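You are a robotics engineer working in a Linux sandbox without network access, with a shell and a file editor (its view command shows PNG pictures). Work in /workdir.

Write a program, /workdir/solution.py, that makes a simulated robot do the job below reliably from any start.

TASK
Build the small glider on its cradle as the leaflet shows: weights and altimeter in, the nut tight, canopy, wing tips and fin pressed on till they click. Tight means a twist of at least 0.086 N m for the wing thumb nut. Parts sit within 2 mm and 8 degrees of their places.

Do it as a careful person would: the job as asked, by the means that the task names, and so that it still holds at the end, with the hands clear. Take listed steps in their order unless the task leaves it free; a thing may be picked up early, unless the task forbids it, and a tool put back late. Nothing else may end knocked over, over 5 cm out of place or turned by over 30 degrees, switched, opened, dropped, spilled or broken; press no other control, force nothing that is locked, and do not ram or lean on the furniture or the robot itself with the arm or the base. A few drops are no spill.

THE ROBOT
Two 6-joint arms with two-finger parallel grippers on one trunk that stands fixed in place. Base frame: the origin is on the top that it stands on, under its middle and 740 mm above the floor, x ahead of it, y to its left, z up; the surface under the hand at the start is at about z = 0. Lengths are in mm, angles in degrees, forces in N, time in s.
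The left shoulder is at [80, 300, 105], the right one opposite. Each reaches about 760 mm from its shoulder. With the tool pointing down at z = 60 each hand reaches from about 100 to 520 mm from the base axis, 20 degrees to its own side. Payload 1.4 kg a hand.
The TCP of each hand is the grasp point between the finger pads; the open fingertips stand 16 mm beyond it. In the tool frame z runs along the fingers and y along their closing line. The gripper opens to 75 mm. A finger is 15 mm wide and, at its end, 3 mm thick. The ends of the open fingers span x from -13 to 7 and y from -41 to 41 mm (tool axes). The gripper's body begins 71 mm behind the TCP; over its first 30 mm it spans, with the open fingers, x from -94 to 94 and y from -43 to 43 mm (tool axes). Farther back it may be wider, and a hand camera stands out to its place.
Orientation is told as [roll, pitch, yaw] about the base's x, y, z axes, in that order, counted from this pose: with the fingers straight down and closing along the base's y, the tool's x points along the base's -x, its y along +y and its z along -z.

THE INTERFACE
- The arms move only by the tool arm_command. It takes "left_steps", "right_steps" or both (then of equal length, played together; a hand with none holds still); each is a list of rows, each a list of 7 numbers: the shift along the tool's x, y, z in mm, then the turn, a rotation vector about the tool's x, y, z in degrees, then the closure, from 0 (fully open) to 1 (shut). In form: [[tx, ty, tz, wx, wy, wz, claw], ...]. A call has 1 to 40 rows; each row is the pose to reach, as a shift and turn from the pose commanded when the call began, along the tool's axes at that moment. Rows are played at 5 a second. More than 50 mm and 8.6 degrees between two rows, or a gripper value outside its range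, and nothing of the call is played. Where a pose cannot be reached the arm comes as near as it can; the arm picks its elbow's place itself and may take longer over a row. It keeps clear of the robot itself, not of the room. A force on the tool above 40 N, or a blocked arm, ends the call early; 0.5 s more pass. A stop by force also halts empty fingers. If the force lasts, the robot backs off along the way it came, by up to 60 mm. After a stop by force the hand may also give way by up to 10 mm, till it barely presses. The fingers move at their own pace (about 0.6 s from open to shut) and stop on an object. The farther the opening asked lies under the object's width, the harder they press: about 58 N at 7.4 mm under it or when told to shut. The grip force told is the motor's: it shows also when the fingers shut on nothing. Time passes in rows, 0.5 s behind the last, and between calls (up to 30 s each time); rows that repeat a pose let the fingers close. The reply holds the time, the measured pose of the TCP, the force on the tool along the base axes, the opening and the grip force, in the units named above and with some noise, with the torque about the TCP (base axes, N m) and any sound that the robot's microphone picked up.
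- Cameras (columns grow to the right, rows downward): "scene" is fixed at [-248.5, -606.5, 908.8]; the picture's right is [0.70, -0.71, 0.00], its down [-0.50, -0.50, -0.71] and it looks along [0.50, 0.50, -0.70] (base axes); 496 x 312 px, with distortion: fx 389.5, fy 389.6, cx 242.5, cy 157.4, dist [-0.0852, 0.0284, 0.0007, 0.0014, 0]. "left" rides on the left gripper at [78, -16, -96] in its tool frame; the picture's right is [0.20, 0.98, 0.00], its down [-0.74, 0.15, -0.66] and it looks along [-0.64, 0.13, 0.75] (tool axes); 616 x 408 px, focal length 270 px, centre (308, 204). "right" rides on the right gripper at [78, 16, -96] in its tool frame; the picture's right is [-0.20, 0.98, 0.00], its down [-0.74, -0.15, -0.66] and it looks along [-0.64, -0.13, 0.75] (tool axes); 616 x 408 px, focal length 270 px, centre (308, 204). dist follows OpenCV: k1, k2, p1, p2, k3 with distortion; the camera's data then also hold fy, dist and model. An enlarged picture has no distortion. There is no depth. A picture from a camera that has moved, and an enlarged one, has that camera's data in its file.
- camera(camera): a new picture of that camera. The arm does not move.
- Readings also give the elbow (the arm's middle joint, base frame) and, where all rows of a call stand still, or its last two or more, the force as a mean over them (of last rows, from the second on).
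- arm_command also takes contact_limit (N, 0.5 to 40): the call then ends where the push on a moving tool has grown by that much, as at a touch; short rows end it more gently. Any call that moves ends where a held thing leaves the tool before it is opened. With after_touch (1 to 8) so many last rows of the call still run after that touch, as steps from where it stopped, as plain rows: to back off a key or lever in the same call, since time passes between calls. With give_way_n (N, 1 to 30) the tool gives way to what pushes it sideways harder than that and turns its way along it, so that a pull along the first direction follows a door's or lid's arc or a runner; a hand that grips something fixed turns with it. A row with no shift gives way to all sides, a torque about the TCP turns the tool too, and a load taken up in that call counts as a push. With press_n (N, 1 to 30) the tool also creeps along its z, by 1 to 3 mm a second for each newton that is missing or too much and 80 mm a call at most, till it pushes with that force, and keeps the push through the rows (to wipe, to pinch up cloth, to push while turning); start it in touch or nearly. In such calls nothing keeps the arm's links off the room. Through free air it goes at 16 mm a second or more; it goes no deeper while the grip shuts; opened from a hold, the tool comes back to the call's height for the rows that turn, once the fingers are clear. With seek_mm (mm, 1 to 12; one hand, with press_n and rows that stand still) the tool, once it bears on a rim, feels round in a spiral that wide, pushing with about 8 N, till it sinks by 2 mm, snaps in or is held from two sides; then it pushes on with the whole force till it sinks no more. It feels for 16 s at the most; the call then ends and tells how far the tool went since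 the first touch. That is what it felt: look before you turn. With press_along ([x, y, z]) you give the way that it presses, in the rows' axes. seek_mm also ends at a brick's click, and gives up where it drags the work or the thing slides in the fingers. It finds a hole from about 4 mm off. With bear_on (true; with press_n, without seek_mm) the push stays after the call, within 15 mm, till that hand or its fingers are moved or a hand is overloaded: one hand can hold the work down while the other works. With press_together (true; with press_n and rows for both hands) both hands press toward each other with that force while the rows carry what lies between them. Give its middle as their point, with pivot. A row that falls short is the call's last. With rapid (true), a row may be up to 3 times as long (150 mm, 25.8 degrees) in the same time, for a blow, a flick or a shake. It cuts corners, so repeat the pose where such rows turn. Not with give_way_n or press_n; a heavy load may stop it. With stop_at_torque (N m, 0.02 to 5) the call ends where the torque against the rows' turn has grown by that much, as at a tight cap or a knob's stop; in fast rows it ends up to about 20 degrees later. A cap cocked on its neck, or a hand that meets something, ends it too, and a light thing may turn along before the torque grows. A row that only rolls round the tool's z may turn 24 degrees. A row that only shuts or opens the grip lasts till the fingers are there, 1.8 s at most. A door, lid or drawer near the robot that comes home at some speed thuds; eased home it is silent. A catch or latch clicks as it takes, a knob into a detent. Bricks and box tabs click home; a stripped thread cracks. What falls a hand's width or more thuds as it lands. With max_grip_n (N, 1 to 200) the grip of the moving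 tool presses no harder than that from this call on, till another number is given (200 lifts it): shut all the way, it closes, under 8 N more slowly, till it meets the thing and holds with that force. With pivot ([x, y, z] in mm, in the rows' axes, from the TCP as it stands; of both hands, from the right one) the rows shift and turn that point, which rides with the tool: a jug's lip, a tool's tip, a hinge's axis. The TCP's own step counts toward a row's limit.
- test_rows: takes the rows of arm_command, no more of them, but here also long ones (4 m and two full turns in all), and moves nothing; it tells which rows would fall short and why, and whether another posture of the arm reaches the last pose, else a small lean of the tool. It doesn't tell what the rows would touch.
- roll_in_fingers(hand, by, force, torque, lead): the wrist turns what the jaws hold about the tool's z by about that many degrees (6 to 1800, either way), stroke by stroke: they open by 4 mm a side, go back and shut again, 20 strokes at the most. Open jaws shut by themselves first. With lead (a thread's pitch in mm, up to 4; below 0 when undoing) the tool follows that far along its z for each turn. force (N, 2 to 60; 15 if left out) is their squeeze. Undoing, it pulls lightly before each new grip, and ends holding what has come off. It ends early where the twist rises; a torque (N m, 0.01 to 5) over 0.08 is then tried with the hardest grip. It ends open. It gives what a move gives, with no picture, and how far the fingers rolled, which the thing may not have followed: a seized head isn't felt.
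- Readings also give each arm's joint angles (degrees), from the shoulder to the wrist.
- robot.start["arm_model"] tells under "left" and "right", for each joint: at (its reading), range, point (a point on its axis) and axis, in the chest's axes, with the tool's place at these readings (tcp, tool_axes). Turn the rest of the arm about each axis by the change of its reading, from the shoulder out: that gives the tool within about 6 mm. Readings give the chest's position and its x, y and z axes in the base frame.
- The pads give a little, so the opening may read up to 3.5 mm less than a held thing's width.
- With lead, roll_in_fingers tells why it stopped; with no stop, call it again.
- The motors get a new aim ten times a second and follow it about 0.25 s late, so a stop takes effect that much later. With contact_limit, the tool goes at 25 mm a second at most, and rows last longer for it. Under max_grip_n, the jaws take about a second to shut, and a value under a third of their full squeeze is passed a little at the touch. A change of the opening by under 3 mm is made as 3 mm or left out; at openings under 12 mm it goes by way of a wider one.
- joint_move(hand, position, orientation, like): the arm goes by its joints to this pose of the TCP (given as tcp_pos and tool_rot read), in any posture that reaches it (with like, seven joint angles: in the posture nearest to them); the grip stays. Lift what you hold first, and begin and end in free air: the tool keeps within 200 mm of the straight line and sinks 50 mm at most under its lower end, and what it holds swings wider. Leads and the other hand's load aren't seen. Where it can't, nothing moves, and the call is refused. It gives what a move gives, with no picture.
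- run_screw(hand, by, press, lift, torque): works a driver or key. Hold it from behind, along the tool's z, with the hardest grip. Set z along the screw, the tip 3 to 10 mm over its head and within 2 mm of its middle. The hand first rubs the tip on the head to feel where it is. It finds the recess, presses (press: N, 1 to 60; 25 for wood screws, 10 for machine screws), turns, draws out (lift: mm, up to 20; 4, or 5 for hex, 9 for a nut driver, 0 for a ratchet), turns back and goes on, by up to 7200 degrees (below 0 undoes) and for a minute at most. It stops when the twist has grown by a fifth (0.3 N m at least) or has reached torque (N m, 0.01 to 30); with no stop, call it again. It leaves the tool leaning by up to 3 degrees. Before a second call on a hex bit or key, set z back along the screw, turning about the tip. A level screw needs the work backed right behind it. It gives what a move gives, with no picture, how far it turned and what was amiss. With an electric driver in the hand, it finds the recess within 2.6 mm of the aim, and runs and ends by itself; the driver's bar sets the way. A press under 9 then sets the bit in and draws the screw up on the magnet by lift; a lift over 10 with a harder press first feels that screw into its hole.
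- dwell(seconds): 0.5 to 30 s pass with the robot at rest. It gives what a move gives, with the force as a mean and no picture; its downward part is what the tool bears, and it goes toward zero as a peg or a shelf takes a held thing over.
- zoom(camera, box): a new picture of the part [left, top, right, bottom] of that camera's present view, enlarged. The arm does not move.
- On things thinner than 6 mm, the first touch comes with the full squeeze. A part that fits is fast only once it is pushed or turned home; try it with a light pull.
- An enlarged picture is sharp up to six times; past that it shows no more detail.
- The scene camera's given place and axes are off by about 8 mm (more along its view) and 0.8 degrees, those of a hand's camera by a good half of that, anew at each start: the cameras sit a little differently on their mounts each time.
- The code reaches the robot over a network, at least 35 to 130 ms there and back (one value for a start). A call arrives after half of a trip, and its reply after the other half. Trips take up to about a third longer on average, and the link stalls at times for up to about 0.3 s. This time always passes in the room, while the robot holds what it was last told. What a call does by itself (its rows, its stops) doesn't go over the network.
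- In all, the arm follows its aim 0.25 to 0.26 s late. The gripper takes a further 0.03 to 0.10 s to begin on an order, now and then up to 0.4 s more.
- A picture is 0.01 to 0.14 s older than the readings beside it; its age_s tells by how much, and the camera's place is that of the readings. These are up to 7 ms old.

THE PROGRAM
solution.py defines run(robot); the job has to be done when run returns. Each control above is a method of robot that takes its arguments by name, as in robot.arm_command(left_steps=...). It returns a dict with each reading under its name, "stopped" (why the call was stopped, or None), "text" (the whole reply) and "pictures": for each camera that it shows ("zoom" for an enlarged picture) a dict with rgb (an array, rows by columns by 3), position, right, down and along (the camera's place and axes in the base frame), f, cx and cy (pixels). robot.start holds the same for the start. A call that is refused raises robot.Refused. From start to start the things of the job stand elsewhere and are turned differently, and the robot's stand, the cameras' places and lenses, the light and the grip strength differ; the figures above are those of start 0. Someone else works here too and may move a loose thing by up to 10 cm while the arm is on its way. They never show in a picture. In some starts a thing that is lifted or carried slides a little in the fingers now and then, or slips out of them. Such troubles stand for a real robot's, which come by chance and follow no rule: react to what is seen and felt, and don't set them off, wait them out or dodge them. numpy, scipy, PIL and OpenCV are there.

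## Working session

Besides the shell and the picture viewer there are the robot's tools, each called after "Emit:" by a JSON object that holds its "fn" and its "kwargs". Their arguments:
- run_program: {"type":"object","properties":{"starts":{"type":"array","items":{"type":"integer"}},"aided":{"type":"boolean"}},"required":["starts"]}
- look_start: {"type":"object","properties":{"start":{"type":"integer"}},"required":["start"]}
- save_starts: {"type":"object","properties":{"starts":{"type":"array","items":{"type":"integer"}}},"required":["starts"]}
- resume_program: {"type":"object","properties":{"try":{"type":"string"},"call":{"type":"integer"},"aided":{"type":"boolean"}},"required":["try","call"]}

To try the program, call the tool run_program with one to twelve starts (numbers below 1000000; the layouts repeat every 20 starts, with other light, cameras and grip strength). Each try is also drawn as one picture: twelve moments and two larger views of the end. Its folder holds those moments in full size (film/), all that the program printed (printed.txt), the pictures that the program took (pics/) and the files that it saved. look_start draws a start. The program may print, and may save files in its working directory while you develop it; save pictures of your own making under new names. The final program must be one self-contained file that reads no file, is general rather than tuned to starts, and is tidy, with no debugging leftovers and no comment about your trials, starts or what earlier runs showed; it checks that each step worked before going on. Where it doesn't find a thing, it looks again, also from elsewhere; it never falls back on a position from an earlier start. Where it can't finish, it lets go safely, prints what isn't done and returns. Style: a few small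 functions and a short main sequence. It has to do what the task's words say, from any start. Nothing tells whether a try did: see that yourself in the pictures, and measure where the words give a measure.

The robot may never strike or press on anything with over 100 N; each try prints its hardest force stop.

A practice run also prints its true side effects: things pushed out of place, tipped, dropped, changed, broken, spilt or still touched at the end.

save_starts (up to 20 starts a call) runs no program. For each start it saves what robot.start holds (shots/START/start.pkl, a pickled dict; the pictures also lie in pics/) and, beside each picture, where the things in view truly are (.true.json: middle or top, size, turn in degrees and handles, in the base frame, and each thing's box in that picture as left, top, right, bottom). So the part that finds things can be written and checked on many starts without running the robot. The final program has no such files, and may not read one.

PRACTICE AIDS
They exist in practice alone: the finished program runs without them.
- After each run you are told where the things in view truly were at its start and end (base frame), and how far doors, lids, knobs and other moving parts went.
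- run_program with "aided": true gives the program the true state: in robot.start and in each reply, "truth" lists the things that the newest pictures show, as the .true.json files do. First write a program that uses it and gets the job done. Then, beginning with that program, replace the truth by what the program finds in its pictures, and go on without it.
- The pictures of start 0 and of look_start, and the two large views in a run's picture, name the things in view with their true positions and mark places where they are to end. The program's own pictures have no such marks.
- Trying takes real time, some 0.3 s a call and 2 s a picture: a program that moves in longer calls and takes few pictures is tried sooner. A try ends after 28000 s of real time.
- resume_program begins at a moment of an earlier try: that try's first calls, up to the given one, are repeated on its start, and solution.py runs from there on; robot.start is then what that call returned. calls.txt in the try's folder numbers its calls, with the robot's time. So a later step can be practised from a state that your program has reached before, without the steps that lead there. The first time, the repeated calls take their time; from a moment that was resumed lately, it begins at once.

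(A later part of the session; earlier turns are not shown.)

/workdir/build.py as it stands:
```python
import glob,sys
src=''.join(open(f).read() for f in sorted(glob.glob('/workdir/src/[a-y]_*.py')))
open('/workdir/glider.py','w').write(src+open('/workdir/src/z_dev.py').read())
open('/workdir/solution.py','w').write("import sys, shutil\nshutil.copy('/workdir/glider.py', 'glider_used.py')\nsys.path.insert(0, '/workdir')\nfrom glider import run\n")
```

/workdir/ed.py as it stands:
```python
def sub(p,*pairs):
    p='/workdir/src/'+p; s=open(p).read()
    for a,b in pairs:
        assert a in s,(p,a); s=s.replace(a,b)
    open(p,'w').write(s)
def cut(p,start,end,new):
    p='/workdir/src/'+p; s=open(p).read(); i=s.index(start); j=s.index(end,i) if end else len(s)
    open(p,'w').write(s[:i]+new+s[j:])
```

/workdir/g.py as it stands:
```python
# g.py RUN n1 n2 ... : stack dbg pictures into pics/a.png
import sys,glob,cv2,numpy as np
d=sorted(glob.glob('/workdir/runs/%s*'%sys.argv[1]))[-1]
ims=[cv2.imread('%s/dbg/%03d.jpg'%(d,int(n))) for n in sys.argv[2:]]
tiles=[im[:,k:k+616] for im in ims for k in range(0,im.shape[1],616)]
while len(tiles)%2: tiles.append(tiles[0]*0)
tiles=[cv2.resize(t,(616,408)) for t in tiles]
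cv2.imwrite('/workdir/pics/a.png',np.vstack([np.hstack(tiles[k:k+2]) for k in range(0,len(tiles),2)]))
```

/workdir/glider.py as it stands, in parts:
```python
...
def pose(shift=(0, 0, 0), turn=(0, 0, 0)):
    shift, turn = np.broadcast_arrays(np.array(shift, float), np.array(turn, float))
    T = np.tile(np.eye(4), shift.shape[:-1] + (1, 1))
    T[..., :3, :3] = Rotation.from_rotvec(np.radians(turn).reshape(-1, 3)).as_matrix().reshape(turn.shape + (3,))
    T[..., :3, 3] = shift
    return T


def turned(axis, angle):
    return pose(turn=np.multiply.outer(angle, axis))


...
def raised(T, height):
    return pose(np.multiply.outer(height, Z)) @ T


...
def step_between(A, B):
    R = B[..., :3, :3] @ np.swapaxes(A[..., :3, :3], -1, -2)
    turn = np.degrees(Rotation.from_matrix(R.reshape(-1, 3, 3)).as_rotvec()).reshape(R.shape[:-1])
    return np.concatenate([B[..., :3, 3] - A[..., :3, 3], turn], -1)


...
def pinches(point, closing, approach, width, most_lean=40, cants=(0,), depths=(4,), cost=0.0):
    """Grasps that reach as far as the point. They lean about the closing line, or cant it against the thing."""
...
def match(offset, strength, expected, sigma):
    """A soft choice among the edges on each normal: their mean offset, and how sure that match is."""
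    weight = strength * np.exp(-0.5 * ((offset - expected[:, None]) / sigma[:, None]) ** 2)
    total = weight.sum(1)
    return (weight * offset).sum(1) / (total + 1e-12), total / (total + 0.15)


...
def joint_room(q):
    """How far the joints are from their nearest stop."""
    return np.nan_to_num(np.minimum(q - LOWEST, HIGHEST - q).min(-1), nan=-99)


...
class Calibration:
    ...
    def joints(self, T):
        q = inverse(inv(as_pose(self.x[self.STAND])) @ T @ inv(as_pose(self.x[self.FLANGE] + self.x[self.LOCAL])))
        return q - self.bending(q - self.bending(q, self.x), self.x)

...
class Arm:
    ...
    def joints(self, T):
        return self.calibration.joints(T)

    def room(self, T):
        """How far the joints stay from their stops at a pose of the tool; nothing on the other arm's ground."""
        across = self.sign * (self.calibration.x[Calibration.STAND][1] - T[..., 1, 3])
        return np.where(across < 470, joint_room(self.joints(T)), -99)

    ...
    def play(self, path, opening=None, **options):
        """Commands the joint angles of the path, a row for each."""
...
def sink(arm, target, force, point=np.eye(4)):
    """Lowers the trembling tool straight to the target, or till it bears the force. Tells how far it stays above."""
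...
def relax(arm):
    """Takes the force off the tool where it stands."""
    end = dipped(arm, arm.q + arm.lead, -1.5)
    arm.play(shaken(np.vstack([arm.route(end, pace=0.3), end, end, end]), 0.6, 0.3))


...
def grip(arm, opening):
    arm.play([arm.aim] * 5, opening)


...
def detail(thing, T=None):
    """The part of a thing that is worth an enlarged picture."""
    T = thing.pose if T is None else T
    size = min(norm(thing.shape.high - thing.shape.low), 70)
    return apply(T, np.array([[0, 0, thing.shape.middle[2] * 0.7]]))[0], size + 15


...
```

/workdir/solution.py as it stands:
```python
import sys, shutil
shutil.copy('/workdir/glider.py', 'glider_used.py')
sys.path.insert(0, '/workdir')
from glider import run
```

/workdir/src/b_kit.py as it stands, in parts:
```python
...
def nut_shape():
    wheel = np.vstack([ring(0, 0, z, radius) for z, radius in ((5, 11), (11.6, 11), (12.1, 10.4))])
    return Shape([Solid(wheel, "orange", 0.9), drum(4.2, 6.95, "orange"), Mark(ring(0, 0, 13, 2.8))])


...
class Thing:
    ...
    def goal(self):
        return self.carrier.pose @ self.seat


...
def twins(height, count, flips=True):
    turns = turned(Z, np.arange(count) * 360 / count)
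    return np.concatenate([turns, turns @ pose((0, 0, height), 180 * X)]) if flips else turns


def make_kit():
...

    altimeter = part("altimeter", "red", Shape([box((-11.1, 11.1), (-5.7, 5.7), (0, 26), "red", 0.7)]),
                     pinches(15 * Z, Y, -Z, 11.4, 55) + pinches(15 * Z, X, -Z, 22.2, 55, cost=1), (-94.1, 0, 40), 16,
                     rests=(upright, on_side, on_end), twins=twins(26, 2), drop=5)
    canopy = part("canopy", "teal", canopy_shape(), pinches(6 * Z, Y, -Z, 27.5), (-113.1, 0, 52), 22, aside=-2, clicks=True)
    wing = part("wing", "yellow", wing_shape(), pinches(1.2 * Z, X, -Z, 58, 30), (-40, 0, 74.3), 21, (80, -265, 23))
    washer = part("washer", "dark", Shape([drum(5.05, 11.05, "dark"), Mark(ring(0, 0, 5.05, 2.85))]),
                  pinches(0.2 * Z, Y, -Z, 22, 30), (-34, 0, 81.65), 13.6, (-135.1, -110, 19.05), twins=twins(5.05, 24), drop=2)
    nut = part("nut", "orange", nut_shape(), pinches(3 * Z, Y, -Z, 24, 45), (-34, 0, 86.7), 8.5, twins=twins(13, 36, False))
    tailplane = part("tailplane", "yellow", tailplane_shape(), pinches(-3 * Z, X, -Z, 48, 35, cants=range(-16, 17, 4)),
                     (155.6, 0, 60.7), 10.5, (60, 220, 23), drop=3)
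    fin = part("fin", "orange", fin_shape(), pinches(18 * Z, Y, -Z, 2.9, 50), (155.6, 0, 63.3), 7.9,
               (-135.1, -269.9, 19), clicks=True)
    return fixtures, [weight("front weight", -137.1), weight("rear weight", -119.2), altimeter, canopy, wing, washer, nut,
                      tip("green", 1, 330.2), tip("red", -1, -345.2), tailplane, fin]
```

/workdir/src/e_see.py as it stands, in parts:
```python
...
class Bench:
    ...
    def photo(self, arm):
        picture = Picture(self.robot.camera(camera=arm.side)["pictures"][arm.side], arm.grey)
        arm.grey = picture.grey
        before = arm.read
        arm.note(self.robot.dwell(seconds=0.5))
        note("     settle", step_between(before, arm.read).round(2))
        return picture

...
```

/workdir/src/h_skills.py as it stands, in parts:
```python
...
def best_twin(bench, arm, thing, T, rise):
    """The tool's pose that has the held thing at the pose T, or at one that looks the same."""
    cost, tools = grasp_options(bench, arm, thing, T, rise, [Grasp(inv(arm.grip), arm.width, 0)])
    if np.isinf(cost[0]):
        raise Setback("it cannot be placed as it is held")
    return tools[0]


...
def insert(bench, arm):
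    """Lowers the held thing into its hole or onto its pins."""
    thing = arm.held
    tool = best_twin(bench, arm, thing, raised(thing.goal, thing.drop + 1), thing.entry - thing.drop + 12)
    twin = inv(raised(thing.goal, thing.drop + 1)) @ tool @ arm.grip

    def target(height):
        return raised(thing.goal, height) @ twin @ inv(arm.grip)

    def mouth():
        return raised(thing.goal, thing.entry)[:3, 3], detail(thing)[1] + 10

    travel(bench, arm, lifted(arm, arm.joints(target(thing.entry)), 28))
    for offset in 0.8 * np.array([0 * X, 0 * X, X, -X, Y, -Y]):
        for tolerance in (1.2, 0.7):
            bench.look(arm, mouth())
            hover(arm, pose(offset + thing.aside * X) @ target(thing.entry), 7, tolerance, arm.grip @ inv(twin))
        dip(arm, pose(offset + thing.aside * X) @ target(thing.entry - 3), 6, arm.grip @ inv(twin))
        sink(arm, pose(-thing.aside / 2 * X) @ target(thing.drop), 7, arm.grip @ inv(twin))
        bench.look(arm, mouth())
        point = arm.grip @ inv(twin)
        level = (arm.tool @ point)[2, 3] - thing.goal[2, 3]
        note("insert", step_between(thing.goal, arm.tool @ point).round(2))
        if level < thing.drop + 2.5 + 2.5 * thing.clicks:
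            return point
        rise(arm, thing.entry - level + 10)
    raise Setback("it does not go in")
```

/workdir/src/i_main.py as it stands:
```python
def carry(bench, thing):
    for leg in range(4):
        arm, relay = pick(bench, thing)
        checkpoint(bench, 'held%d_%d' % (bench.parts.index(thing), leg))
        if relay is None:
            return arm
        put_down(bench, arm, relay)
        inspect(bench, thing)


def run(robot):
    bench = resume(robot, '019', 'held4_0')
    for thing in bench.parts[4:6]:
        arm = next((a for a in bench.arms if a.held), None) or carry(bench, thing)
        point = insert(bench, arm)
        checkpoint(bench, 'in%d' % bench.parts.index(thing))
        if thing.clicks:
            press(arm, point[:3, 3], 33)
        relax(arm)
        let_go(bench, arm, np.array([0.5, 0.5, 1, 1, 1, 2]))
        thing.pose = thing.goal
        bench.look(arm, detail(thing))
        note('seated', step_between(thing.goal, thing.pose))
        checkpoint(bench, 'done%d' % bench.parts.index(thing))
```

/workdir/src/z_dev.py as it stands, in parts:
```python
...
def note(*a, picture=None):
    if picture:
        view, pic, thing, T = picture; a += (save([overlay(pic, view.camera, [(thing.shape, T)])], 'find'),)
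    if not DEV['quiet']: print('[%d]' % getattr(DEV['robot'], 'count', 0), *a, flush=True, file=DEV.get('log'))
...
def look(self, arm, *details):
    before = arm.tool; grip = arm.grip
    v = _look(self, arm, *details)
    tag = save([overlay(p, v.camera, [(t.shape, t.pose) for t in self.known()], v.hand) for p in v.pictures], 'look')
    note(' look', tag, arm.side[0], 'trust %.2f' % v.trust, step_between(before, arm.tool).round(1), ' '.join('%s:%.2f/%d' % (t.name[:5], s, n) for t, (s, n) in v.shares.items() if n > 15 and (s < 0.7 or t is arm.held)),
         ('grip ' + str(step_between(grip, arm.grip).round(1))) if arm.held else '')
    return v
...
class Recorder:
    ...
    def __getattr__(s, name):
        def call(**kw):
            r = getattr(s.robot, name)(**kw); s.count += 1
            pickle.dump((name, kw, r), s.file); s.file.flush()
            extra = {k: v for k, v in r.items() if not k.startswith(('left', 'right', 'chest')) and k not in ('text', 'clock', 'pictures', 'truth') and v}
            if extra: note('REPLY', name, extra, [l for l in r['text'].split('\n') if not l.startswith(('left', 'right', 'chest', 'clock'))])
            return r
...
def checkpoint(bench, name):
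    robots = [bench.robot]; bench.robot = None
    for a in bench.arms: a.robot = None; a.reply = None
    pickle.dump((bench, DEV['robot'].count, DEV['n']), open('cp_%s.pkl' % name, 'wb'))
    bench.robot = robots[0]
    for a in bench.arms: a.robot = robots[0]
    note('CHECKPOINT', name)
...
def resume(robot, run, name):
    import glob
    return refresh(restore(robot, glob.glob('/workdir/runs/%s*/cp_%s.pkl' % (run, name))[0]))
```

Emit:
{"fn": "resume_program", "kwargs": {"try": "runs/019_start0", "call": 242}}

```text
start 0: the program ran to its end; ended at 469 s after 76 calls; force stops 0; side effects: none; picture: runs/021_start0/film.png
truly, at the start (base frame, mm): brass nose weight middle [149.0, -9.0, 13.0], turned 120.0 degrees; brass nose weight middle [352.0, 239.0, 22.0], turned 31.0 degrees; altimeter middle [297.0, 216.0, 22.0], turned 158.0 degrees; yellow wing middle [443.0, -315.0, 29.0], turned -90.0 degrees; black wing washer middle [228.0, -160.0, 22.0], turned -90.0 degrees; tailplane middle [423.0, 170.0, 25.0], turned -90.0 degrees; teal canopy middle [225.0, 24.0, 20.0], turned 65.0 degrees; wing thumb nut middle [347.0, -355.0, 16.0], turned 64.0 degrees; green wing tip middle [298.0, 322.0, 38.0], turned -90.0 degrees; red wing tip middle [298.0, -437.0, 38.0], turned -90.0 degrees; orange fin middle [231.0, -320.0, 53.0], turned -90.0 degrees; small glider leaflet middle [589.0, 265.0, 142.0], turned -90.0 degrees; white fuselage middle [363.0, -50.0, 65.0], turned -90.0 degrees; glider rigging board middle [423.0, -20.0, 37.0], turned -90.0 degrees; orange t-shirt middle [522.0, -640.0, 35.0], its own corners (two of the hem, then the upper outer ends) [[441.0, -635.0, 2.0], [517.0, -617.0, 1.0], [538.0, -738.0, 1.0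], [461.0, -567.0, 3.0]], the middle of its top edge [614.0, -693.0, 2.0], 17% lying open; red terry cloth middle [277.0, -647.0, 20.0], its own corners [[267.0, -621.0, 3.0], [381.0, -622.0, 3.0], [390.0, -650.0, 3.0], [195.0, -580.0, 3.0]], 26% lying open
truly, at the end (base frame, mm): yellow wing middle [324.0, -50.0, 80.0], turned -89.0 degrees; black wing washer middle [330.0, -49.0, 84.0], turned -149.0 degrees; tailplane middle [423.0, 170.0, 25.0], turned -90.0 degrees; teal canopy middle [250.0, -50.0, 63.0], turned -90.0 degrees; wing thumb nut middle [347.0, -355.0, 16.0], turned 64.0 degrees; green wing tip middle [298.0, 322.0, 38.0], turned -90.0 degrees; red wing tip middle [298.0, -437.0, 38.0], turned -90.0 degrees; orange fin middle [230.0, -320.0, 53.0], turned -90.0 degrees; white fuselage middle [363.0, -50.0, 65.0], turned -90.0 degrees; glider rigging board middle [423.0, -20.0, 37.0], turned -90.0 degrees; small glider leaflet middle [589.0, 265.0, 142.0], turned -90.0 degrees
real 136 s, cpu 5 s
```

```bash
cd /workdir; cat > lg.py <<'E'
# lg.py RUN [regex to keep] [from call] [to call]
import sys,glob,re
d=sorted(glob.glob('/workdir/runs/%s*'%sys.argv[1]))[-1]
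pat=sys.argv[2] if len(sys.argv)>2 and sys.argv[2] else r'^\[\d+\] \S'
lo=int(sys.argv[3]) if len(sys.argv)>3 else 0; hi=int(sys.argv[4]) if len(sys.argv)>4 else 10**9
for l in open(d+'/log.txt'):
    m=re.match(r'\[(\d+)\]',l)
    if m and lo<=int(m[1])<=hi and re.search(pat,l) and ('travel' not in l or 'travel' in pat): print(re.sub(r' +',' ',l.rstrip()).replace('[ ','[')[:170])
E
python lg.py 021 'settle|look|insert|seated|CHECK'; python lg.py 021 'hover|dip|sink' 285
```

```text
[245] settle [0. 0. 0.1 0.1 -0.1 -0.02]
[246] look #59 r trust 0.89 [0.2 -1.8 -0.2 -0.1 -0.1 -0.2] wing:0.99/549 grip [-0. 0.2 0. 0.1 -0. 0. ]
[249] settle [0. -0.1 -0.1 0. 0. 0. ]
[250] look #60 r trust 0.92 [-0.8 0.6 0.1 -0. 0. 0.1] wing:0.99/553 grip [-0. 0. 0. 0.1 -0. -0. ]
[259] settle [0. 0. 0. 0. 0. 0.]
[260] look #61 r trust 0.92 [0.3 0. 0.8 -0. -0.2 0.1] wing:0.96/594 grip [-0.2 -0.2 0.3 -0.2 0.5 0. ]
[260] insert [0.08 -0.05 0.48 -0.46 -0.09 -0.1 ]
[260] CHECKPOINT in4
[265] settle [0. 0. 0.1 0. 0. 0. ]
[266] look #62 r trust 0.93 [-0. -0.2 -0.1 0.1 -0. -0.1]
[266] seated [0.19 -0.14 -0.59 -0.35 0.39 -0.18]
[266] CHECKPOINT done4
[269] settle [0. 0. -0.1 0. 0. -0.1]
[270] look #63 r trust 0.89 [1. 0.4 -0.4 -0. 0.1 0.2] wing:0.55/85
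[275] settle [0.1 0. 0.1 0. 0. 0. ]
[276] look #64 r trust 0.92 [-0.1 -0.8 0. 0.1 0.1 -0.3]
[289] settle [0. 0. 0.1 0. 0. 0. ]
[290] look #65 r trust 0.85 [0.9 -0.3 -0.2 -0.1 -0.1 -0. ] wing:0.58/85 washe:1.00/133 grip [0.4 -0.2 0.3 0.1 -0. -0.4]
[290] CHECKPOINT held5_0
[293] settle [0.1 0.1 0.1 0. 0. 0. ]
[294] look #66 r trust 0.94 [1. 0.5 0.7 0.1 -0.2 -0.2] washe:1.00/83 grip [-0.2 -0. 0.3 -0.1 0.3 -0.1]
[301] settle [-0.2 0.2 0. 0. 0. 0. ]
[302] look #67 r trust 0.93 [-0.8 1.2 -0.4 -0.1 0.1 0.2] washe:0.99/117 grip [-0.1 -0. 0.1 0.1 -0.2 -0. ]
[311] settle [-0.1 0. 0. 0.04 0.14 0. ]
[312] look #68 r trust 0.94 [0.2 -0.4 0.3 0. 0. -0.1] washe:0.99/106 grip [-0. -0. -0. -0. -0. -0.]
[312] insert [0.26 0. 2.5 -0.2 0.34 -0.15]
[312] CHECKPOINT in5
[317] settle [0. 0. 0.1 0. 0. 0. ]
[318] look #69 r trust 0.95 [-0.1 0.5 -0.1 0.1 0. -0. ]
[318] seated [0.1 0.32 -0.61 -0.11 -0.09 -0.06]
[318] CHECKPOINT done5
[285] sink above 1.1 push 7.5 [-1.7 0.1 -1.1 0.1 0.7 -0.2] [-2.7 -1.8 6.1] [-0.24 1.26 0.88 -1.17 0.49 0.01]
[294] hover 0 [-2.17 0.49 -0.04 1.65 -3.36 -0.21] above 22.7 lead [-0.1 -0.07 -0.29 0.16 -0.1 0.01]
[295] hover 1 [-1.37 0.66 -0.01 0.32 -0.49 0.21] above 2.3 lead [0.02 -0.21 0.18 -0.25 -0.08 0.02]
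[296] hover 2 [0.91 -1.17 -0. -0.22 0.11 0.21] above -2.9 lead [-0.07 -0.31 -0. -0.09 -0.03 -0.19]
[297] hover 3 [0.25 1.19 -0.01 0.11 0.08 -0.1 ] above -2.5 lead [-0.04 -0.4 -0.12 -0.07 -0.1 -0.1 ]
[298] hover 4 [-1.54 -0.55 -0.01 -0.13 0.19 0.22] above -0.7 lead [-0.01 -0.48 -0.06 0.04 -0.1 -0.18]
[299] hover 5 [0.4 0.2 -0.01 -0.02 -0.02 -0.19] above -0.6 lead [-0.01 -0.48 -0.11 0.05 -0.09 -0.08]
[302] hover 0 [1.3 -0.71 -0.01 0.06 0.01 -0.5 ] above -1.1 lead [-0.01 -0.48 -0.11 0.05 -0.09 -0.08]
[303] hover 1 [0.87 0.14 -0.01 0.18 -0.11 -0.19] above 0.5 lead [-0.06 -0.44 -0.06 -0.07 -0.12 -0.03]
[304] hover 2 [0.17 -0.45 -0.01 -0.15 0.03 -0.18] above -0.1 lead [-0.07 -0.4 -0.11 0.01 -0.07 0.05]
[304] dip above 10.0 [0.2 -0.5 -10. -0.8 1. -0.2] [0.5 0. 0.7] [-0.07 -0.35 -0.16 0.09 -0.01 0.13]
[305] dip above 4.6 [0.5 -0.4 -4.6 -0.3 0.2 -0.2] [-1.5 -1. 0.4] [-0.11 0.44 -0.25 0.11 -0.02 0.12]
[306] dip above 1.4 [0.7 -0.2 -1.4 0.1 -0.2 -0.2] [-0.7 -1.4 0.3] [-0.11 0.62 -0.21 0.03 -0.05 0.14]
[307] dip above 1.3 [0.8 -0.5 -1.3 0. -0.1 -0.2] [0. -0.6 1.3] [-0.17 1.03 -0.35 0.19 -0.06 0.07]
[308] sink above 8.1 push 0.0 [0.5 -0.3 -8.1 0.3 -0.4 -0. ] [0.1 0. 0.4] [-0.15 0.95 -0.18 0.02 -0.13 -0.1 ]
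[309] sink above 0.1 push 0.0 [-0. -0.7 -0.1 0.2 -0.4 -0. ] [0.5 0.4 0.6] [-0.11 0.08 0.34 -0.33 0.02 0.03]
```

```bash
cd /workdir; cat > e.py <<'E'
from ed import *
sub('e_see.py',("""        before = arm.read
        arm.note(self.robot.dwell(seconds=0.5))
        note("     settle", step_between(before, arm.read).round(2))
""",""))
sub('b_kit.py',("twins=twins(13, 36, False))","twins=twins(13, 36, False), drop=5)"))
cut('i_main.py','def run(robot)',None,'''def run(robot):
    bench = resume(robot, '021', 'done5')
    nut = bench.parts[6]
    arm = carry(bench, nut)
    tool = best_twin(bench, arm, nut, raised(nut.goal, 8), 15)
    yaws = np.arange(-180, 180, 10)
    tools = raised(nut.goal, 8) @ turned(Z, yaws) @ inv(arm.grip)
    note('room', arm.room(tools).round(0), arm.joints(tools)[:, 5].round(0), step_between(pose(turn=180 * Y), inv(arm.grip)))
    nut.twins = turned(Z, yaws[[np.where(arm.room(tools) > 8)[0][np.argmax(arm.joints(tools)[arm.room(tools) > 8, 5])]]])
    insert(bench, arm)
    checkpoint(bench, 'on')
''')
sub('h_skills.py',('''        if level < thing.drop + 2.5 + 2.5 * thing.clicks:''','''        if level < thing.drop + 2.5 + 2.5 * thing.clicks or thing.name == 'nut':'''))
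E
python e.py; python build.py
```

```text
(no output)
```

Emit:
{"fn": "resume_program", "kwargs": {"try": "runs/021_start0", "call": 318}}

```text
start 0: the program ran to its end; ended at 516 s after 32 calls; force stops 0; side effects: rig nut is still touched; picture: runs/022_start0/film.png
truly, at the start (base frame, mm): brass nose weight middle [149.0, -9.0, 13.0], turned 120.0 degrees; brass nose weight middle [352.0, 239.0, 22.0], turned 31.0 degrees; altimeter middle [297.0, 216.0, 22.0], turned 158.0 degrees; yellow wing middle [443.0, -315.0, 29.0], turned -90.0 degrees; black wing washer middle [228.0, -160.0, 22.0], turned -90.0 degrees; tailplane middle [423.0, 170.0, 25.0], turned -90.0 degrees; teal canopy middle [225.0, 24.0, 20.0], turned 65.0 degrees; wing thumb nut middle [347.0, -355.0, 16.0], turned 64.0 degrees; green wing tip middle [298.0, 322.0, 38.0], turned -90.0 degrees; red wing tip middle [298.0, -437.0, 38.0], turned -90.0 degrees; orange fin middle [231.0, -320.0, 53.0], turned -90.0 degrees; small glider leaflet middle [589.0, 265.0, 142.0], turned -90.0 degrees; white fuselage middle [363.0, -50.0, 65.0], turned -90.0 degrees; glider rigging board middle [423.0, -20.0, 37.0], turned -90.0 degrees; orange t-shirt middle [522.0, -640.0, 35.0], its own corners (two of the hem, then the upper outer ends) [[441.0, -635.0, 2.0], [517.0, -617.0, 1.0], [538.0, -738.0, 1.0], [461.0, -567.0, 3.0]], the middle of its top edge [614.0, -693.0, 2.0], 17% lying open; red terry cloth middle [277.0, -647.0, 20.0], its own corners [[267.0, -621.0, 3.0], [381.0, -622.0, 3.0], [390.0, -650.0, 3.0], [195.0, -580.0, 3.0]], 26% lying open
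truly, at the end (base frame, mm): yellow wing middle [324.0, -50.0, 80.0], turned -89.0 degrees; black wing washer middle [330.0, -50.0, 84.0], turned -149.0 degrees; tailplane middle [423.0, 170.0, 25.0], turned -90.0 degrees; teal canopy middle [251.0, -50.0, 63.0], turned -90.0 degrees; wing thumb nut middle [330.0, -50.0, 98.0], turned 20.0 degrees; green wing tip middle [298.0, 322.0, 38.0], turned -90.0 degrees; red wing tip middle [298.0, -437.0, 38.0], turned -90.0 degrees; orange fin middle [230.0, -320.0, 53.0], turned -90.0 degrees; white fuselage middle [364.0, -50.0, 65.0], turned -90.0 degrees; glider rigging board middle [423.0, -20.0, 37.0], turned -90.0 degrees; small glider leaflet middle [589.0, 265.0, 142.0], turned -90.0 degrees
real 52 s, cpu 3 s
```

```bash
cd /workdir; python lg.py 022 'look|insert|seated|CHECK|plan|gap|REPLY'; grep -A3 room runs/022*/log.txt; python lg.py 022 'hover|dip|sink' 340; python g.py 022 74 75
```

```text
[318] plan nut 0.4 0.3 0.0 0.0
[321] look #70 r trust 0.98 [1.2 -0.8 -0.3 -0.3 -0.2 0.1]
[324] look #71 r trust 0.98 [-0.1 -0. -0.5 -0.1 0.1 0.1]
[335] gap 22.7 24.0
[338] look #72 r trust 0.97 [0.1 -0.4 -0.1 -0. -0.2 -0.1] nut:1.00/149 grip [0.9 -0.2 -0.3 -0.2 0.2 0.4]
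[338] CHECKPOINT held6_0
[341] look #73 r trust 0.95 [0.4 -0.1 0.6 0.3 0.1 -0.3] nut:1.00/103 grip [0.2 0. -0.1 0. 0.4 -0.1]
[344] look #74 r trust 0.92 [-0.5 1. 0.2 0.1 0. 0.2] nut:1.00/138 grip [0.2 0.1 -0.4 -0. -0.2 -0.1]
[350] look #75 r trust 0.92 [-0.3 1. 0.6 0.1 -0.1 0.1] nut:1.00/131 grip [0.2 0. -0.1 -0.1 0.4 -0. ]
[350] insert [-0.27 1.4 6.66 0.69 0.35 0.07]
[350] CHECKPOINT on
[338] room [ 16.  10.  -0. -11. -23. -34. -46. -58. -54. -42. -30. -18.  -7.   4.  15.  16.  15.  13.  11.   9.   7.   6.   4.   3.   2.   2.   2.   2.   3.   4.   6.   7.   9.  11.  13.  14.] [ -97. -108. -118. -129. -141. -152. -164. -176.  172.  160.  148.  136.  125.  114.  103.   93.   83.   73.   64.   54.   45.   37.   28.   19.   11.    2.   -6.  -15.  -23.  -32.  -41.  -50.  -59.
  -68.  -77.  -87.] [  4.88  -2.47  17.85   0.63   3.77 -29.63]
[338] travel right 5 0.0
[341]  look #73 r trust 0.95 [ 0.4 -0.1  0.6  0.3  0.1 -0.3] nut:1.00/103 grip [ 0.2  0.  -0.1  0.   0.4 -0.1]
[341] hover 0 [-1.21 1.37 -0.04 2.43 -4.05 -0.15] above 17.7 lead [-0.09 -0.39 -0.31 0.18 -0.04 0.04]
[342] hover 1 [-0.22 -0.46 -0.01 0.04 -0.39 0.09] above 0.3 lead [-0.06 -0.55 -0.06 -0.04 0.06 0.02]
[344] hover 0 [0.29 -1.64 -0.01 0. -0.42 -0.26] above 0.9 lead [-0.06 -0.55 -0.06 -0.04 0.06 0.02]
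[345] hover 1 [0.07 0.46 -0.01 0.09 -0.07 0.15] above 1.0 lead [-0.04 -0.44 -0.05 -0.1 0.04 -0.04]
[345] dip above 11.1 [0.1 0.4 -11.1 -0.7 1.1 0.1] [0.5 -0.3 0. ] [-0.03 -0.33 -0.04 -0.15 0.02 -0.1 ]
[346] dip above 5.6 [-0.3 -0.3 -5.6 -0.2 0.5 0.1] [-0.6 0. 0.7] [-0.12 0.58 -0.09 0.08 -0.01 -0.11]
[347] dip above 3.1 [0.1 -0.2 -3.1 -0. 0.2 0. ] [-0.8 -0.6 -0.3] [-0.13 1.16 -0.19 0.1 -0.02 -0.07]
[348] dip above 0.3 [-0.2 -0.1 -0.3 -0. -0.4 0.2] [-1.6 -0.2 1.3] [0.05 1.21 -0.31 0.23 0.29 -0.05]
[348] sink above 0.8 push 0.0 [-0.2 -0.1 -0.8 -0. -0.4 0.2] [-1.6 -0.2 1.3] [0.05 1.21 -0.31 0.23 0.29 -0.05]
```

View /workdir/pics/a.png

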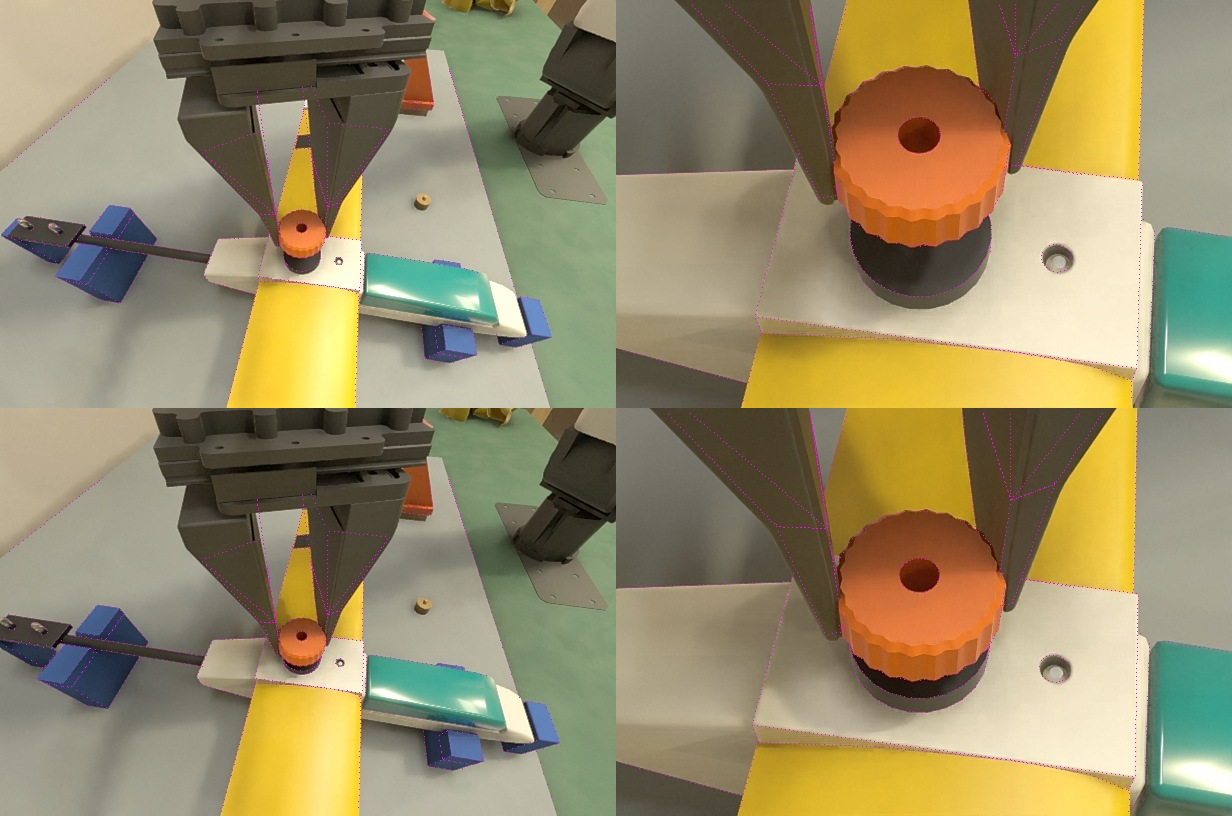

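```bash
cd /workdir; cat > e.py <<'E'
from ed import *
sub('b_kit.py',("((5, 11), (11.6, 11), (12.1, 10.4))","((5, 11.15), (11.6, 11.15), (12.1, 10.55))"))
cut('i_main.py','def run(robot)',None,'''def truth(robot, name):
    r = robot.camera(camera='right')
    note('truth', [t for t in r.get('truth', []) if name in str(t)][:1])


def run(robot):
    bench = resume(robot, '022', 'on')
    nut, arm = bench.parts[6], bench.arms[1]
    bench.look(arm, detail(nut))
    truth(robot, 'thumb')
    hold = inv(pose(arm.tool[:3, 3] * 0 + nut.pose[:3, 3])) @ arm.tool
    sink(arm, pose(nut.goal[:3, 3]) @ hold, 5)
    bench.look(arm, detail(nut))
    truth(robot, 'thumb')
    relax(arm)
    level = nut.pose[2, 3] - nut.goal[2, 3]
    arm.held = None
    nut.slack = np.array([0.1, 0.1, 1, 0.2, 0.2, 5])
    for k in range(5):
        grip(arm, 34)
        way = lambda yaws, level: arm.joints(pose(nut.goal[:3, 3] + level * Z) @ turned(Z, yaws) @ hold)
        arm.play([*(way(np.linspace(0, 200, 27), level) + arm.lead), *[way(200., level) + arm.lead] * 2])
        nut.pose = raised(nut.goal, level)
        bench.look(arm, detail(nut))
        level = nut.pose[2, 3] - nut.goal[2, 3]
        note('level', level, step_between(nut.goal, nut.pose), step_between(arm.tool, arm.calibration.tool(way(200., level))))
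        truth(robot, 'thumb')
        arm.play([arm.aim] * 6, 0, max_grip_n=8)
        for a in range(200, 0, -50):
            arm.play([*(way(np.linspace(a, a - 50, 8)[1:], level - 1.5) + arm.lead)])
            note('stroke', a - 50, arm.gap, arm.reply['right_finger_force'], arm.force, arm.reply['right_moment'], (arm.aim - arm.q).round(2), step_between(arm.tool, arm.calibration.tool(way(a - 50., level))).round(1))
        truth(robot, 'thumb')
    checkpoint(bench, 'strokes')
''')
sub('z_dev.py',("and k not in ('text', 'clock', 'pictures', 'truth')","and k not in ('text', 'clock', 'pictures', 'truth', 'moving')"))
E
python e.py; python build.py
```

```text
(no output)
```

Emit:
{"fn": "resume_program", "kwargs": {"try": "runs/022_start0", "call": 350, "aided": true}}

```text
start 0: the program ran to its end; ended at 618 s after 68 calls; force stops 0; side effects: rig wing is still touched; rig nut is still touched; picture: runs/023_start0/film.png
truly, at the start (base frame, mm): brass nose weight middle [149.0, -9.0, 13.0], turned 120.0 degrees; brass nose weight middle [352.0, 239.0, 22.0], turned 31.0 degrees; altimeter middle [297.0, 216.0, 22.0], turned 158.0 degrees; yellow wing middle [443.0, -315.0, 29.0], turned -90.0 degrees; black wing washer middle [228.0, -160.0, 22.0], turned -90.0 degrees; tailplane middle [423.0, 170.0, 25.0], turned -90.0 degrees; teal canopy middle [225.0, 24.0, 20.0], turned 65.0 degrees; wing thumb nut middle [347.0, -355.0, 16.0], turned 64.0 degrees; green wing tip middle [298.0, 322.0, 38.0], turned -90.0 degrees; red wing tip middle [298.0, -437.0, 38.0], turned -90.0 degrees; orange fin middle [231.0, -320.0, 53.0], turned -90.0 degrees; small glider leaflet middle [589.0, 265.0, 142.0], turned -90.0 degrees; white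 fuselage middle [363.0, -50.0, 65.0], turned -90.0 degrees; glider rigging board middle [423.0, -20.0, 37.0], turned -90.0 degrees; orange t-shirt middle [522.0, -640.0, 35.0], its own corners (two of the hem, then the upper outer ends) [[441.0, -635.0, 2.0], [517.0, -617.0, 1.0], [538.0, -738.0, 1.0], [461.0, -567.0, 3.0]], the middle of its top edge [614.0, -693.0, 2.0], 17% lying open; red terry cloth middle [277.0, -647.0, 20.0], its own corners [[267.0, -621.0, 3.0], [381.0, -622.0, 3.0], [390.0, -650.0, 3.0], [195.0, -580.0, 3.0]], 26% lying open
truly, at the end (base frame, mm): yellow wing middle [336.0, -50.0, 81.0], turned -89.0 degrees; black wing washer middle [342.0, -50.0, 86.0], turned -152.0 degrees; tailplane middle [423.0, 170.0, 25.0], turned -90.0 degrees; teal canopy middle [263.0, -50.0, 64.0], turned -90.0 degrees; wing thumb nut middle [341.0, -50.0, 97.0], turned 117.0 degrees; green wing tip middle [298.0, 321.0, 38.0], turned -90.0 degrees; red wing tip middle [298.0, -436.0, 38.0], turned -90.0 degrees; orange fin middle [230.0, -320.0, 53.0], turned -90.0 degrees; white fuselage middle [376.0, -50.0, 67.0], turned -90.0 degrees; glider rigging board middle [423.0, -20.0, 37.0], turned -90.0 degrees; small glider leaflet middle [589.0, 265.0, 142.0], turned -90.0 degrees
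real 157 s, cpu 3 s
```

```bash
cd /workdir; python lg.py 023 'level|truth|stroke|REPLY|sink|look' | cut -c1-200 | sed 's/.name.: .wing thumb nut., //'; python g.py 023 78 82
```

```text
[352] look #76 r trust 0.92 [0.1 -0.4 0.2 -0. -0. -0.1] nut:0.99/149 grip [-0.3 -0. 0.5 -0.2 0.4 -0. ]
[353] truth [{'centre': [330.0, -50.0, 98.0], 'size': [24.0, 24.0, 13.0], 'yaw': 20.0, 'tilt': 0, 'foot_top_z': [91.0, 104.0]}]
[353] sink above 6.1 push 0.0 [0.2 -0.9 -6.1 0. 0. 0. ] [-2. -0.6 1.3] [-0.03 1.16 -0.29 0.26 0.29 -0.03]
[354] sink above 6.1 push 0.0 [0.3 -0.8 -6.1 -0.4 0.1 -0.3] [1.8 0.1 6.5] [-0.05 0.84 0.9 -1. 0.29 0.21]
[356] look #77 r trust 0.93 [-0. -0.1 -0.1 0. 0.1 0. ] nut:0.99/150 grip [-0.1 0. 0.2 -0.2 -0. 0. ]
[357] truth [{'centre': [330.0, -50.0, 98.0], 'size': [24.0, 24.0, 13.0], 'yaw': 20.0, 'tilt': 0, 'foot_top_z': [91.0, 104.0]}]
[363] look #78 r trust 0.95 [0.5 -0.3 -1.2 -0.2 0.1 -0.3]
[363] level 4.230106339709991 [-0.3 0.23 4.23 -0.1 0.02 7.77] [-0.84 -0.42 5.75 0.82 -1.13 1.25]
[364] truth [{'centre': [329.0, -50.0, 98.0], 'size': [24.0, 24.0, 13.0], 'yaw': 20.0, 'tilt': 0, 'foot_top_z': [91.0, 104.0]}]
[366] stroke 150 22.7 12.0 [-2.7 -3. -1.5] [0.0, -0.01, 0.04] [-0.29 0.7 -0.97 0.17 -0.04 0.39] [2.1 0.9 4.1 0.4 -0.3 -0.7]
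[367] stroke 100 22.7 12.3 [1.9 1.4 0.4] [-0.07, 0.0, 0.03] [-0.45 0.17 0.02 0.14 -0.58 0.55] [-0.6 -1. 4. 0.5 0.3 -1. ]
[368] stroke 50 22.7 12.5 [4.3 2.5 2.5] [-0.01, 0.06, 0.0] [-0.25 -0.22 0.58 0.1 -0.31 0.29] [-2.3 -1.9 4.2 0.2 0.2 -0.6]
[369] stroke 0 22.7 12.1 [1.7 0.7 2.9] [0.01, -0.09, 0.04] [-0.12 -0.64 0.81 0.06 0.16 0.68] [-2.7 -2.9 4.4 -0. -0.2 -0.8]
[370] truth [{'centre': [332.0, -47.0, 99.0], 'size': [24.0, 24.0, 13.0], 'yaw': -175.0, 'tilt': 3, 'foot_top_z': [92.0, 106.0]}]
[375] look #79 r trust 0.96 [-1.3 -0.5 0.3 -0.2 -0.5 -0.1]
[375] level 5.359644672940902 [-2.04 -0.86 5.36 0.35 0.04 4.6 ] [1.73 1.5 7.15 1.09 -0.18 0.88]
[376] truth [{'centre': [332.0, -50.0, 99.0], 'size': [24.0, 24.0, 13.0], 'yaw': -175.0, 'tilt': 1, 'foot_top_z': [92.0, 106.0]}]
[378] stroke 150 23.4 6.7 [-2.5 -4.2 -3.6] [0.05, -0.06, 0.05] [-0.46 0.32 -0.51 0.4 -0.38 0.35] [0.4 -1.3 4.8 0.4 0.1 -0.8]
[379] stroke 100 23.4 7.2 [0.6 0.3 -0.8] [0.0, -0.09, 0.05] [-0.41 0.35 -0.53 0.88 -0.69 0.62] [-1.7 -1.1 5.5 0.3 0.7 -1.1]
[380] stroke 50 23.4 7.2 [3.6 2.6 1.3] [0.05, 0.01, 0.07] [-0.41 -0.69 0.65 0.05 -0.63 0.41] [-2.2 -1.9 7. 0.7 0.1 -0.8]
[381] stroke 0 23.4 7.3 [3. 1.8 1. ] [-0.03, -0.11, 0.02] [-0.21 -0.78 0.64 -0.29 -0.52 0.51] [-1.7 -0.6 6.8 0.9 -0.4 -0.7]
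[382] truth [{'centre': [332.0, -49.0, 99.0], 'size': [24.0, 24.0, 13.0], 'yaw': -14.0, 'tilt': 1, 'foot_top_z': [92.0, 106.0]}]
[387] look #80 r trust 0.95 [0.8 0.4 0.2 0.1 0.3 0.1]
[387] level 4.572499070957434 [-1.58 -0.47 4.57 0.25 -0.25 0.24] [-0.06 0.34 5.97 0.53 -1.41 0.82]
[388] truth [{'centre': [332.0, -50.0, 99.0], 'size': [24.0, 24.0, 13.0], 'yaw': -14.0, 'tilt': 1, 'foot_top_z': [92.0, 105.0]}]
[390] stroke 150 23.0 10.4 [-2.5 -1.4 -2.7] [-0.01, -0.07, 0.05] [-0.32 0.8 -1.09 0.37 -0.18 0.4 ] [1.8 0.7 4. 0.4 -0.1 -0.7]
[391] stroke 100 23.0 9.7 [2.1 1.6 0.6] [-0.02, -0.02, 0.02] [-0.38 0.23 -0.22 0.57 -0.83 0.37] [-1.9 -0.8 4.9 0.5 0.7 -0.8]
[392] stroke 50 23.0 10.0 [3.9 1.8 1.2] [0.01, 0.06, 0.04] [-0.3 -0.49 0.56 0.06 -0.4 0.52] [-2. -1.6 6. 0.5 0. -0.8]
[393] stroke 0 23.0 9.0 [-1.2 -0.2 0. ] [0.05, -0.12, 0.06] [-0.2 -0.57 0.46 0.05 -0.28 0.49] [-1.9 -1.4 6.1 0.5 -0.2 -0.7]
[394] truth [{'centre': [336.0, -48.0, 98.0], 'size': [24.0, 24.0, 13.0], 'yaw': 151.0, 'tilt': 2, 'foot_top_z': [91.0, 105.0]}]
[399] look #81 r trust 0.94 [-0.7 -0.4 0. -0.2 -0.3 -0.1] washe:0.46/24
[399] level 2.8108284086231947 [-2.52 0.24 2.81 0.14 -0.16 3.34] [2.19 0.6 4.43 1.08 -0.46 0.81]
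[400] truth [{'centre': [335.0, -50.0, 98.0], 'size': [24.0, 24.0, 13.0], 'yaw': 151.0, 'tilt': 1, 'foot_top_z': [91.0, 105.0]}]
[402] stroke 150 22.9 11.0 [-1.9 -2.8 -0.5] [0.03, 0.0, 0.05] [-0.36 0.62 -0.74 0.2 -0.22 0.13] [1.6 0.1 3.7 0.4 -0. -0.5]
[403] stroke 100 22.9 11.0 [-1.7 0.1 0.4] [-0.03, -0.04, 0.04] [-0.36 0.18 0.08 0.28 -0.36 0.55] [-1.1 -1.5 3.8 0.2 0.3 -0.9]
[404] stroke 50 22.9 11.0 [3.2 2.5 3.1] [0.03, -0.02, 0.04] [-0.26 -0.22 0.55 0.25 -0.42 0.41] [-2.9 -1.8 4.5 0.3 0.4 -0.7]
[405] stroke 0 22.9 11.1 [1.2 1.2 1.5] [-0.02, -0.03, 0.07] [-0.07 -0.28 0.41 0.37 -0.29 0.44] [-3.4 -1.4 4.6 0.2 0.3 -0.5]
[406] truth [{'centre': [338.0, -48.0, 98.0], 'size': [24.0, 24.0, 13.0], 'yaw': -48.0, 'tilt': 2, 'foot_top_z': [91.0, 105.0]}]
[411] look #82 r trust 0.96 [0.5 0.1 0.2 0.1 -0.1 0. ] canop:0.61/18
[411] level 3.3212657379939685 [-2.08 -0.47 3.32 0.21 -0.2 -2.74] [-1.94 1.62 5.74 0.9 -0.11 0.8 ]
[412] truth [{'centre': [337.0, -50.0, 98.0], 'size': [24.0, 24.0, 13.0], 'yaw': -48.0, 'tilt': 1, 'foot_top_z': [91.0, 105.0]}]
[414] stroke 150 23.7 6.3 [-2. -0.7 -1.4] [0.03, -0.06, 0.08] [-0.42 0.74 -0.71 0.08 -0.46 0.37] [1.4 0.6 2.6 0.6 0.1 -0.8]
[415] stroke 100 23.7 7.2 [-1.3 -0.2 -1.6] [0.05, -0.06, 0.03] [-0.39 0.11 -0.13 -0.03 -0.78 0.52] [-0.3 0.5 4.8 0.9 0.2 -1. ]
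[416] stroke 50 23.7 6.8 [3.6 1.8 2.1] [-0.05, 0.02, 0.07] [-0.34 -0.26 0.33 0.24 -0.22 0.33] [-1.5 -2.2 5.4 0.3 0.1 -0.7]
[417] stroke 0 23.7 7.3 [-0.3 0.7 -0.5] [0.02, -0.12, 0.04] [-0.09 -0.48 0.39 0.41 -0.02 0.62] [-2.8 -2.1 5.6 0.1 -0. -0.7]
[418] truth [{'centre': [341.0, -50.0, 97.0], 'size': [24.0, 24.0, 13.0], 'yaw': 117.0, 'tilt': 1, 'foot_top_z': [91.0, 104.0]}]
[418] CHECKPOINT strokes
```

View /workdir/pics/a.png

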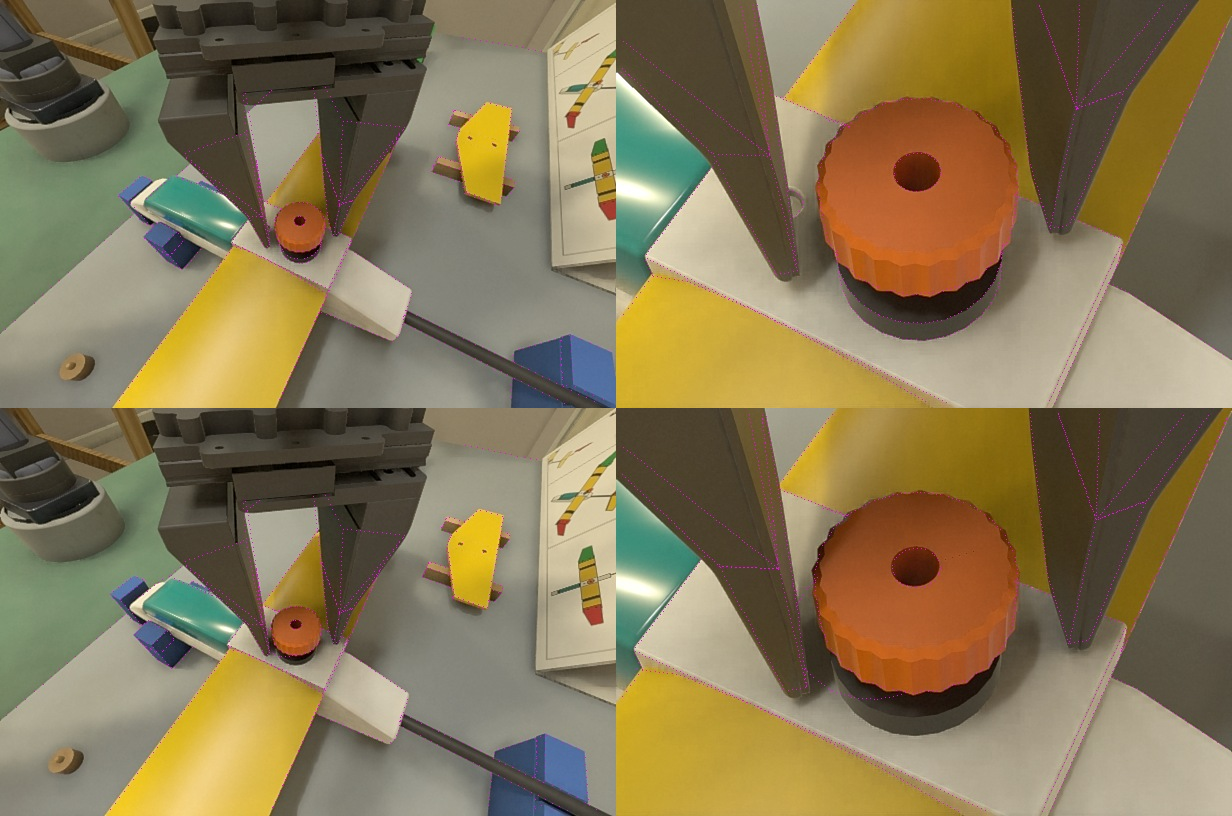

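```bash
cd /workdir; cat > e.py <<'E'
from ed import *
cut('i_main.py','def run(robot)',None,'''def run(robot):
    bench = resume(robot, '022', 'on')
    nut, arm = bench.parts[6], bench.arms[1]
    relax(arm)
    arm.held = None
    nut.pose = raised(nut.goal, 4.5)
    nut.slack = np.array([0.1, 0.1, 1, 0.2, 0.2, 5])
    grip(arm, 44)
    hold = turned(Z, 150) @ pinches(5 * Z, Y, -Z, 24, 0)[0].tool
    note(arm.joints(nut.pose @ turned(Z, np.arange(0, 360, 30)) @ hold).round(0))
    hold = turned(Z, -30) @ turned(Z, np.degrees(np.arctan2(arm.tool[1, 0], arm.tool[0, 0])) - 150) @ pinches(5 * Z, Y, -Z, 24, 0)[0].tool @ pose((0, 0, 16)) @ turned(Y, -5) @ pose((0, 0, -16))
    way = lambda yaws: arm.joints(pose(nut.pose[:3, 3] + 10 * Z) @ turned(Z, yaws) @ hold)
    note(way(np.arange(0, 201., 25)).round(1), arm.q, joint_room(way(np.arange(0, 201., 25))))
    for ff in (0, 1):
      for marks in (np.arange(0, 201, 25), np.arange(200, -1, -25)):
        for a, b in zip(marks, marks[1:]):
            path = way(np.linspace(a, b, 5))
            arm.play(path[1:] + ff * np.array([0.3, 0.6, 0.6, 0.4, 0.4, 0.4]) * np.tanh(np.diff(path, axis=0) / 0.08))
            note('ff', ff, b, (way(float(b)) - arm.q).round(2), (way(float(b)) - way(float(a))).round(0), step_between(arm.tool, arm.calibration.tool(way(float(b))))[:3].round(1), arm.reply['right_moment'][2])
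            if b % 50 == 0 and not ff: bench.look(arm)
''')
E
python e.py; python build.py
```

```text
(no output)
```

Emit:
{"fn": "resume_program", "kwargs": {"try": "runs/022_start0", "call": 350}}

```text
start 0: the program crashed; ended at 520 s after 3 calls; force stops 0; side effects: none; picture: runs/024_start0/film.png
truly, at the start (base frame, mm): brass nose weight middle [149.0, -9.0, 13.0], turned 120.0 degrees; brass nose weight middle [352.0, 239.0, 22.0], turned 31.0 degrees; altimeter middle [297.0, 216.0, 22.0], turned 158.0 degrees; yellow wing middle [443.0, -315.0, 29.0], turned -90.0 degrees; black wing washer middle [228.0, -160.0, 22.0], turned -90.0 degrees; tailplane middle [423.0, 170.0, 25.0], turned -90.0 degrees; teal canopy middle [225.0, 24.0, 20.0], turned 65.0 degrees; wing thumb nut middle [347.0, -355.0, 16.0], turned 64.0 degrees; green wing tip middle [298.0, 322.0, 38.0], turned -90.0 degrees; red wing tip middle [298.0, -437.0, 38.0], turned -90.0 degrees; orange fin middle [231.0, -320.0, 53.0], turned -90.0 degrees; small glider leaflet middle [589.0, 265.0, 142.0], turned -90.0 degrees; white fuselage middle [363.0, -50.0, 65.0], turned -90.0 degrees; glider rigging board middle [423.0, -20.0, 37.0], turned -90.0 degrees; orange t-shirt middle [522.0, -640.0, 35.0], its own corners (two of the hem, then the upper outer ends) [[441.0, -635.0, 2.0], [517.0, -617.0, 1.0], [538.0, -738.0, 1.0], [461.0, -567.0, 3.0]], the middle of its top edge [614.0, -693.0, 2.0], 17% lying open; red terry cloth middle [277.0, -647.0, 20.0], its own corners [[267.0, -621.0, 3.0], [381.0, -622.0, 3.0], [390.0, -650.0, 3.0], [195.0, -580.0, 3.0]], 26% lying open
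truly, at the end (base frame, mm): yellow wing middle [324.0, -50.0, 80.0], turned -89.0 degrees; black wing washer middle [329.0, -50.0, 84.0], turned -149.0 degrees; tailplane middle [423.0, 170.0, 25.0], turned -90.0 degrees; teal canopy middle [250.0, -50.0, 63.0], turned -90.0 degrees; wing thumb nut middle [329.0, -50.0, 98.0], turned 20.0 degrees; green wing tip middle [298.0, 322.0, 38.0], turned -90.0 degrees; red wing tip middle [298.0, -437.0, 38.0], turned -90.0 degrees; orange fin middle [230.0, -320.0, 53.0], turned -90.0 degrees; white fuselage middle [363.0, -50.0, 65.0], turned -90.0 degrees; glider rigging board middle [423.0, -20.0, 37.0], turned -90.0 degrees; small glider leaflet middle [589.0, 265.0, 142.0], turned -90.0 degrees
real 6 s, cpu 0 s
Traceback (most recent call last):
  File "/workdir/glider.py", line 1403, in run
    try: _run(DEV['robot'])
         ~~~~^^^^^^^^^^^^^^
  File "/workdir/glider.py", line 1355, in run
    arm.play(path[1:] + ff * np.array([0.3, 0.6, 0.6, 0.4, 0.4, 0.4]) * np.tanh(np.diff(path, axis=0) / 0.08))
    ~~~~~~~~^^^^^^^^^^^^^^^^^^^^^^^^^^^^^^^^^^^^^^^^^^^^^^^^^^^^^^^^^^^^^^^^^^^^^^^^^^^^^^^^^^^^^^^^^^^^^^^^^^
  File "/workdir/glider.py", line 711, in play
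    self.note(self.robot.arm_command(**{self.side + "_steps": rows.tolist()}, **options))
              ~~~~~~~~~~~~~~~~~~~~~~^^^^^^^^^^^^^^^^^^^^^^^^^^^^^^^^^^^^^^^^^^^^^^^^^^^^
  File "/workdir/glider.py", line 1393, in call
    r = getattr(s.robot, name)(**kw); s.count += 1
Refused: row 1 steps farther than a row can; nothing moved
```

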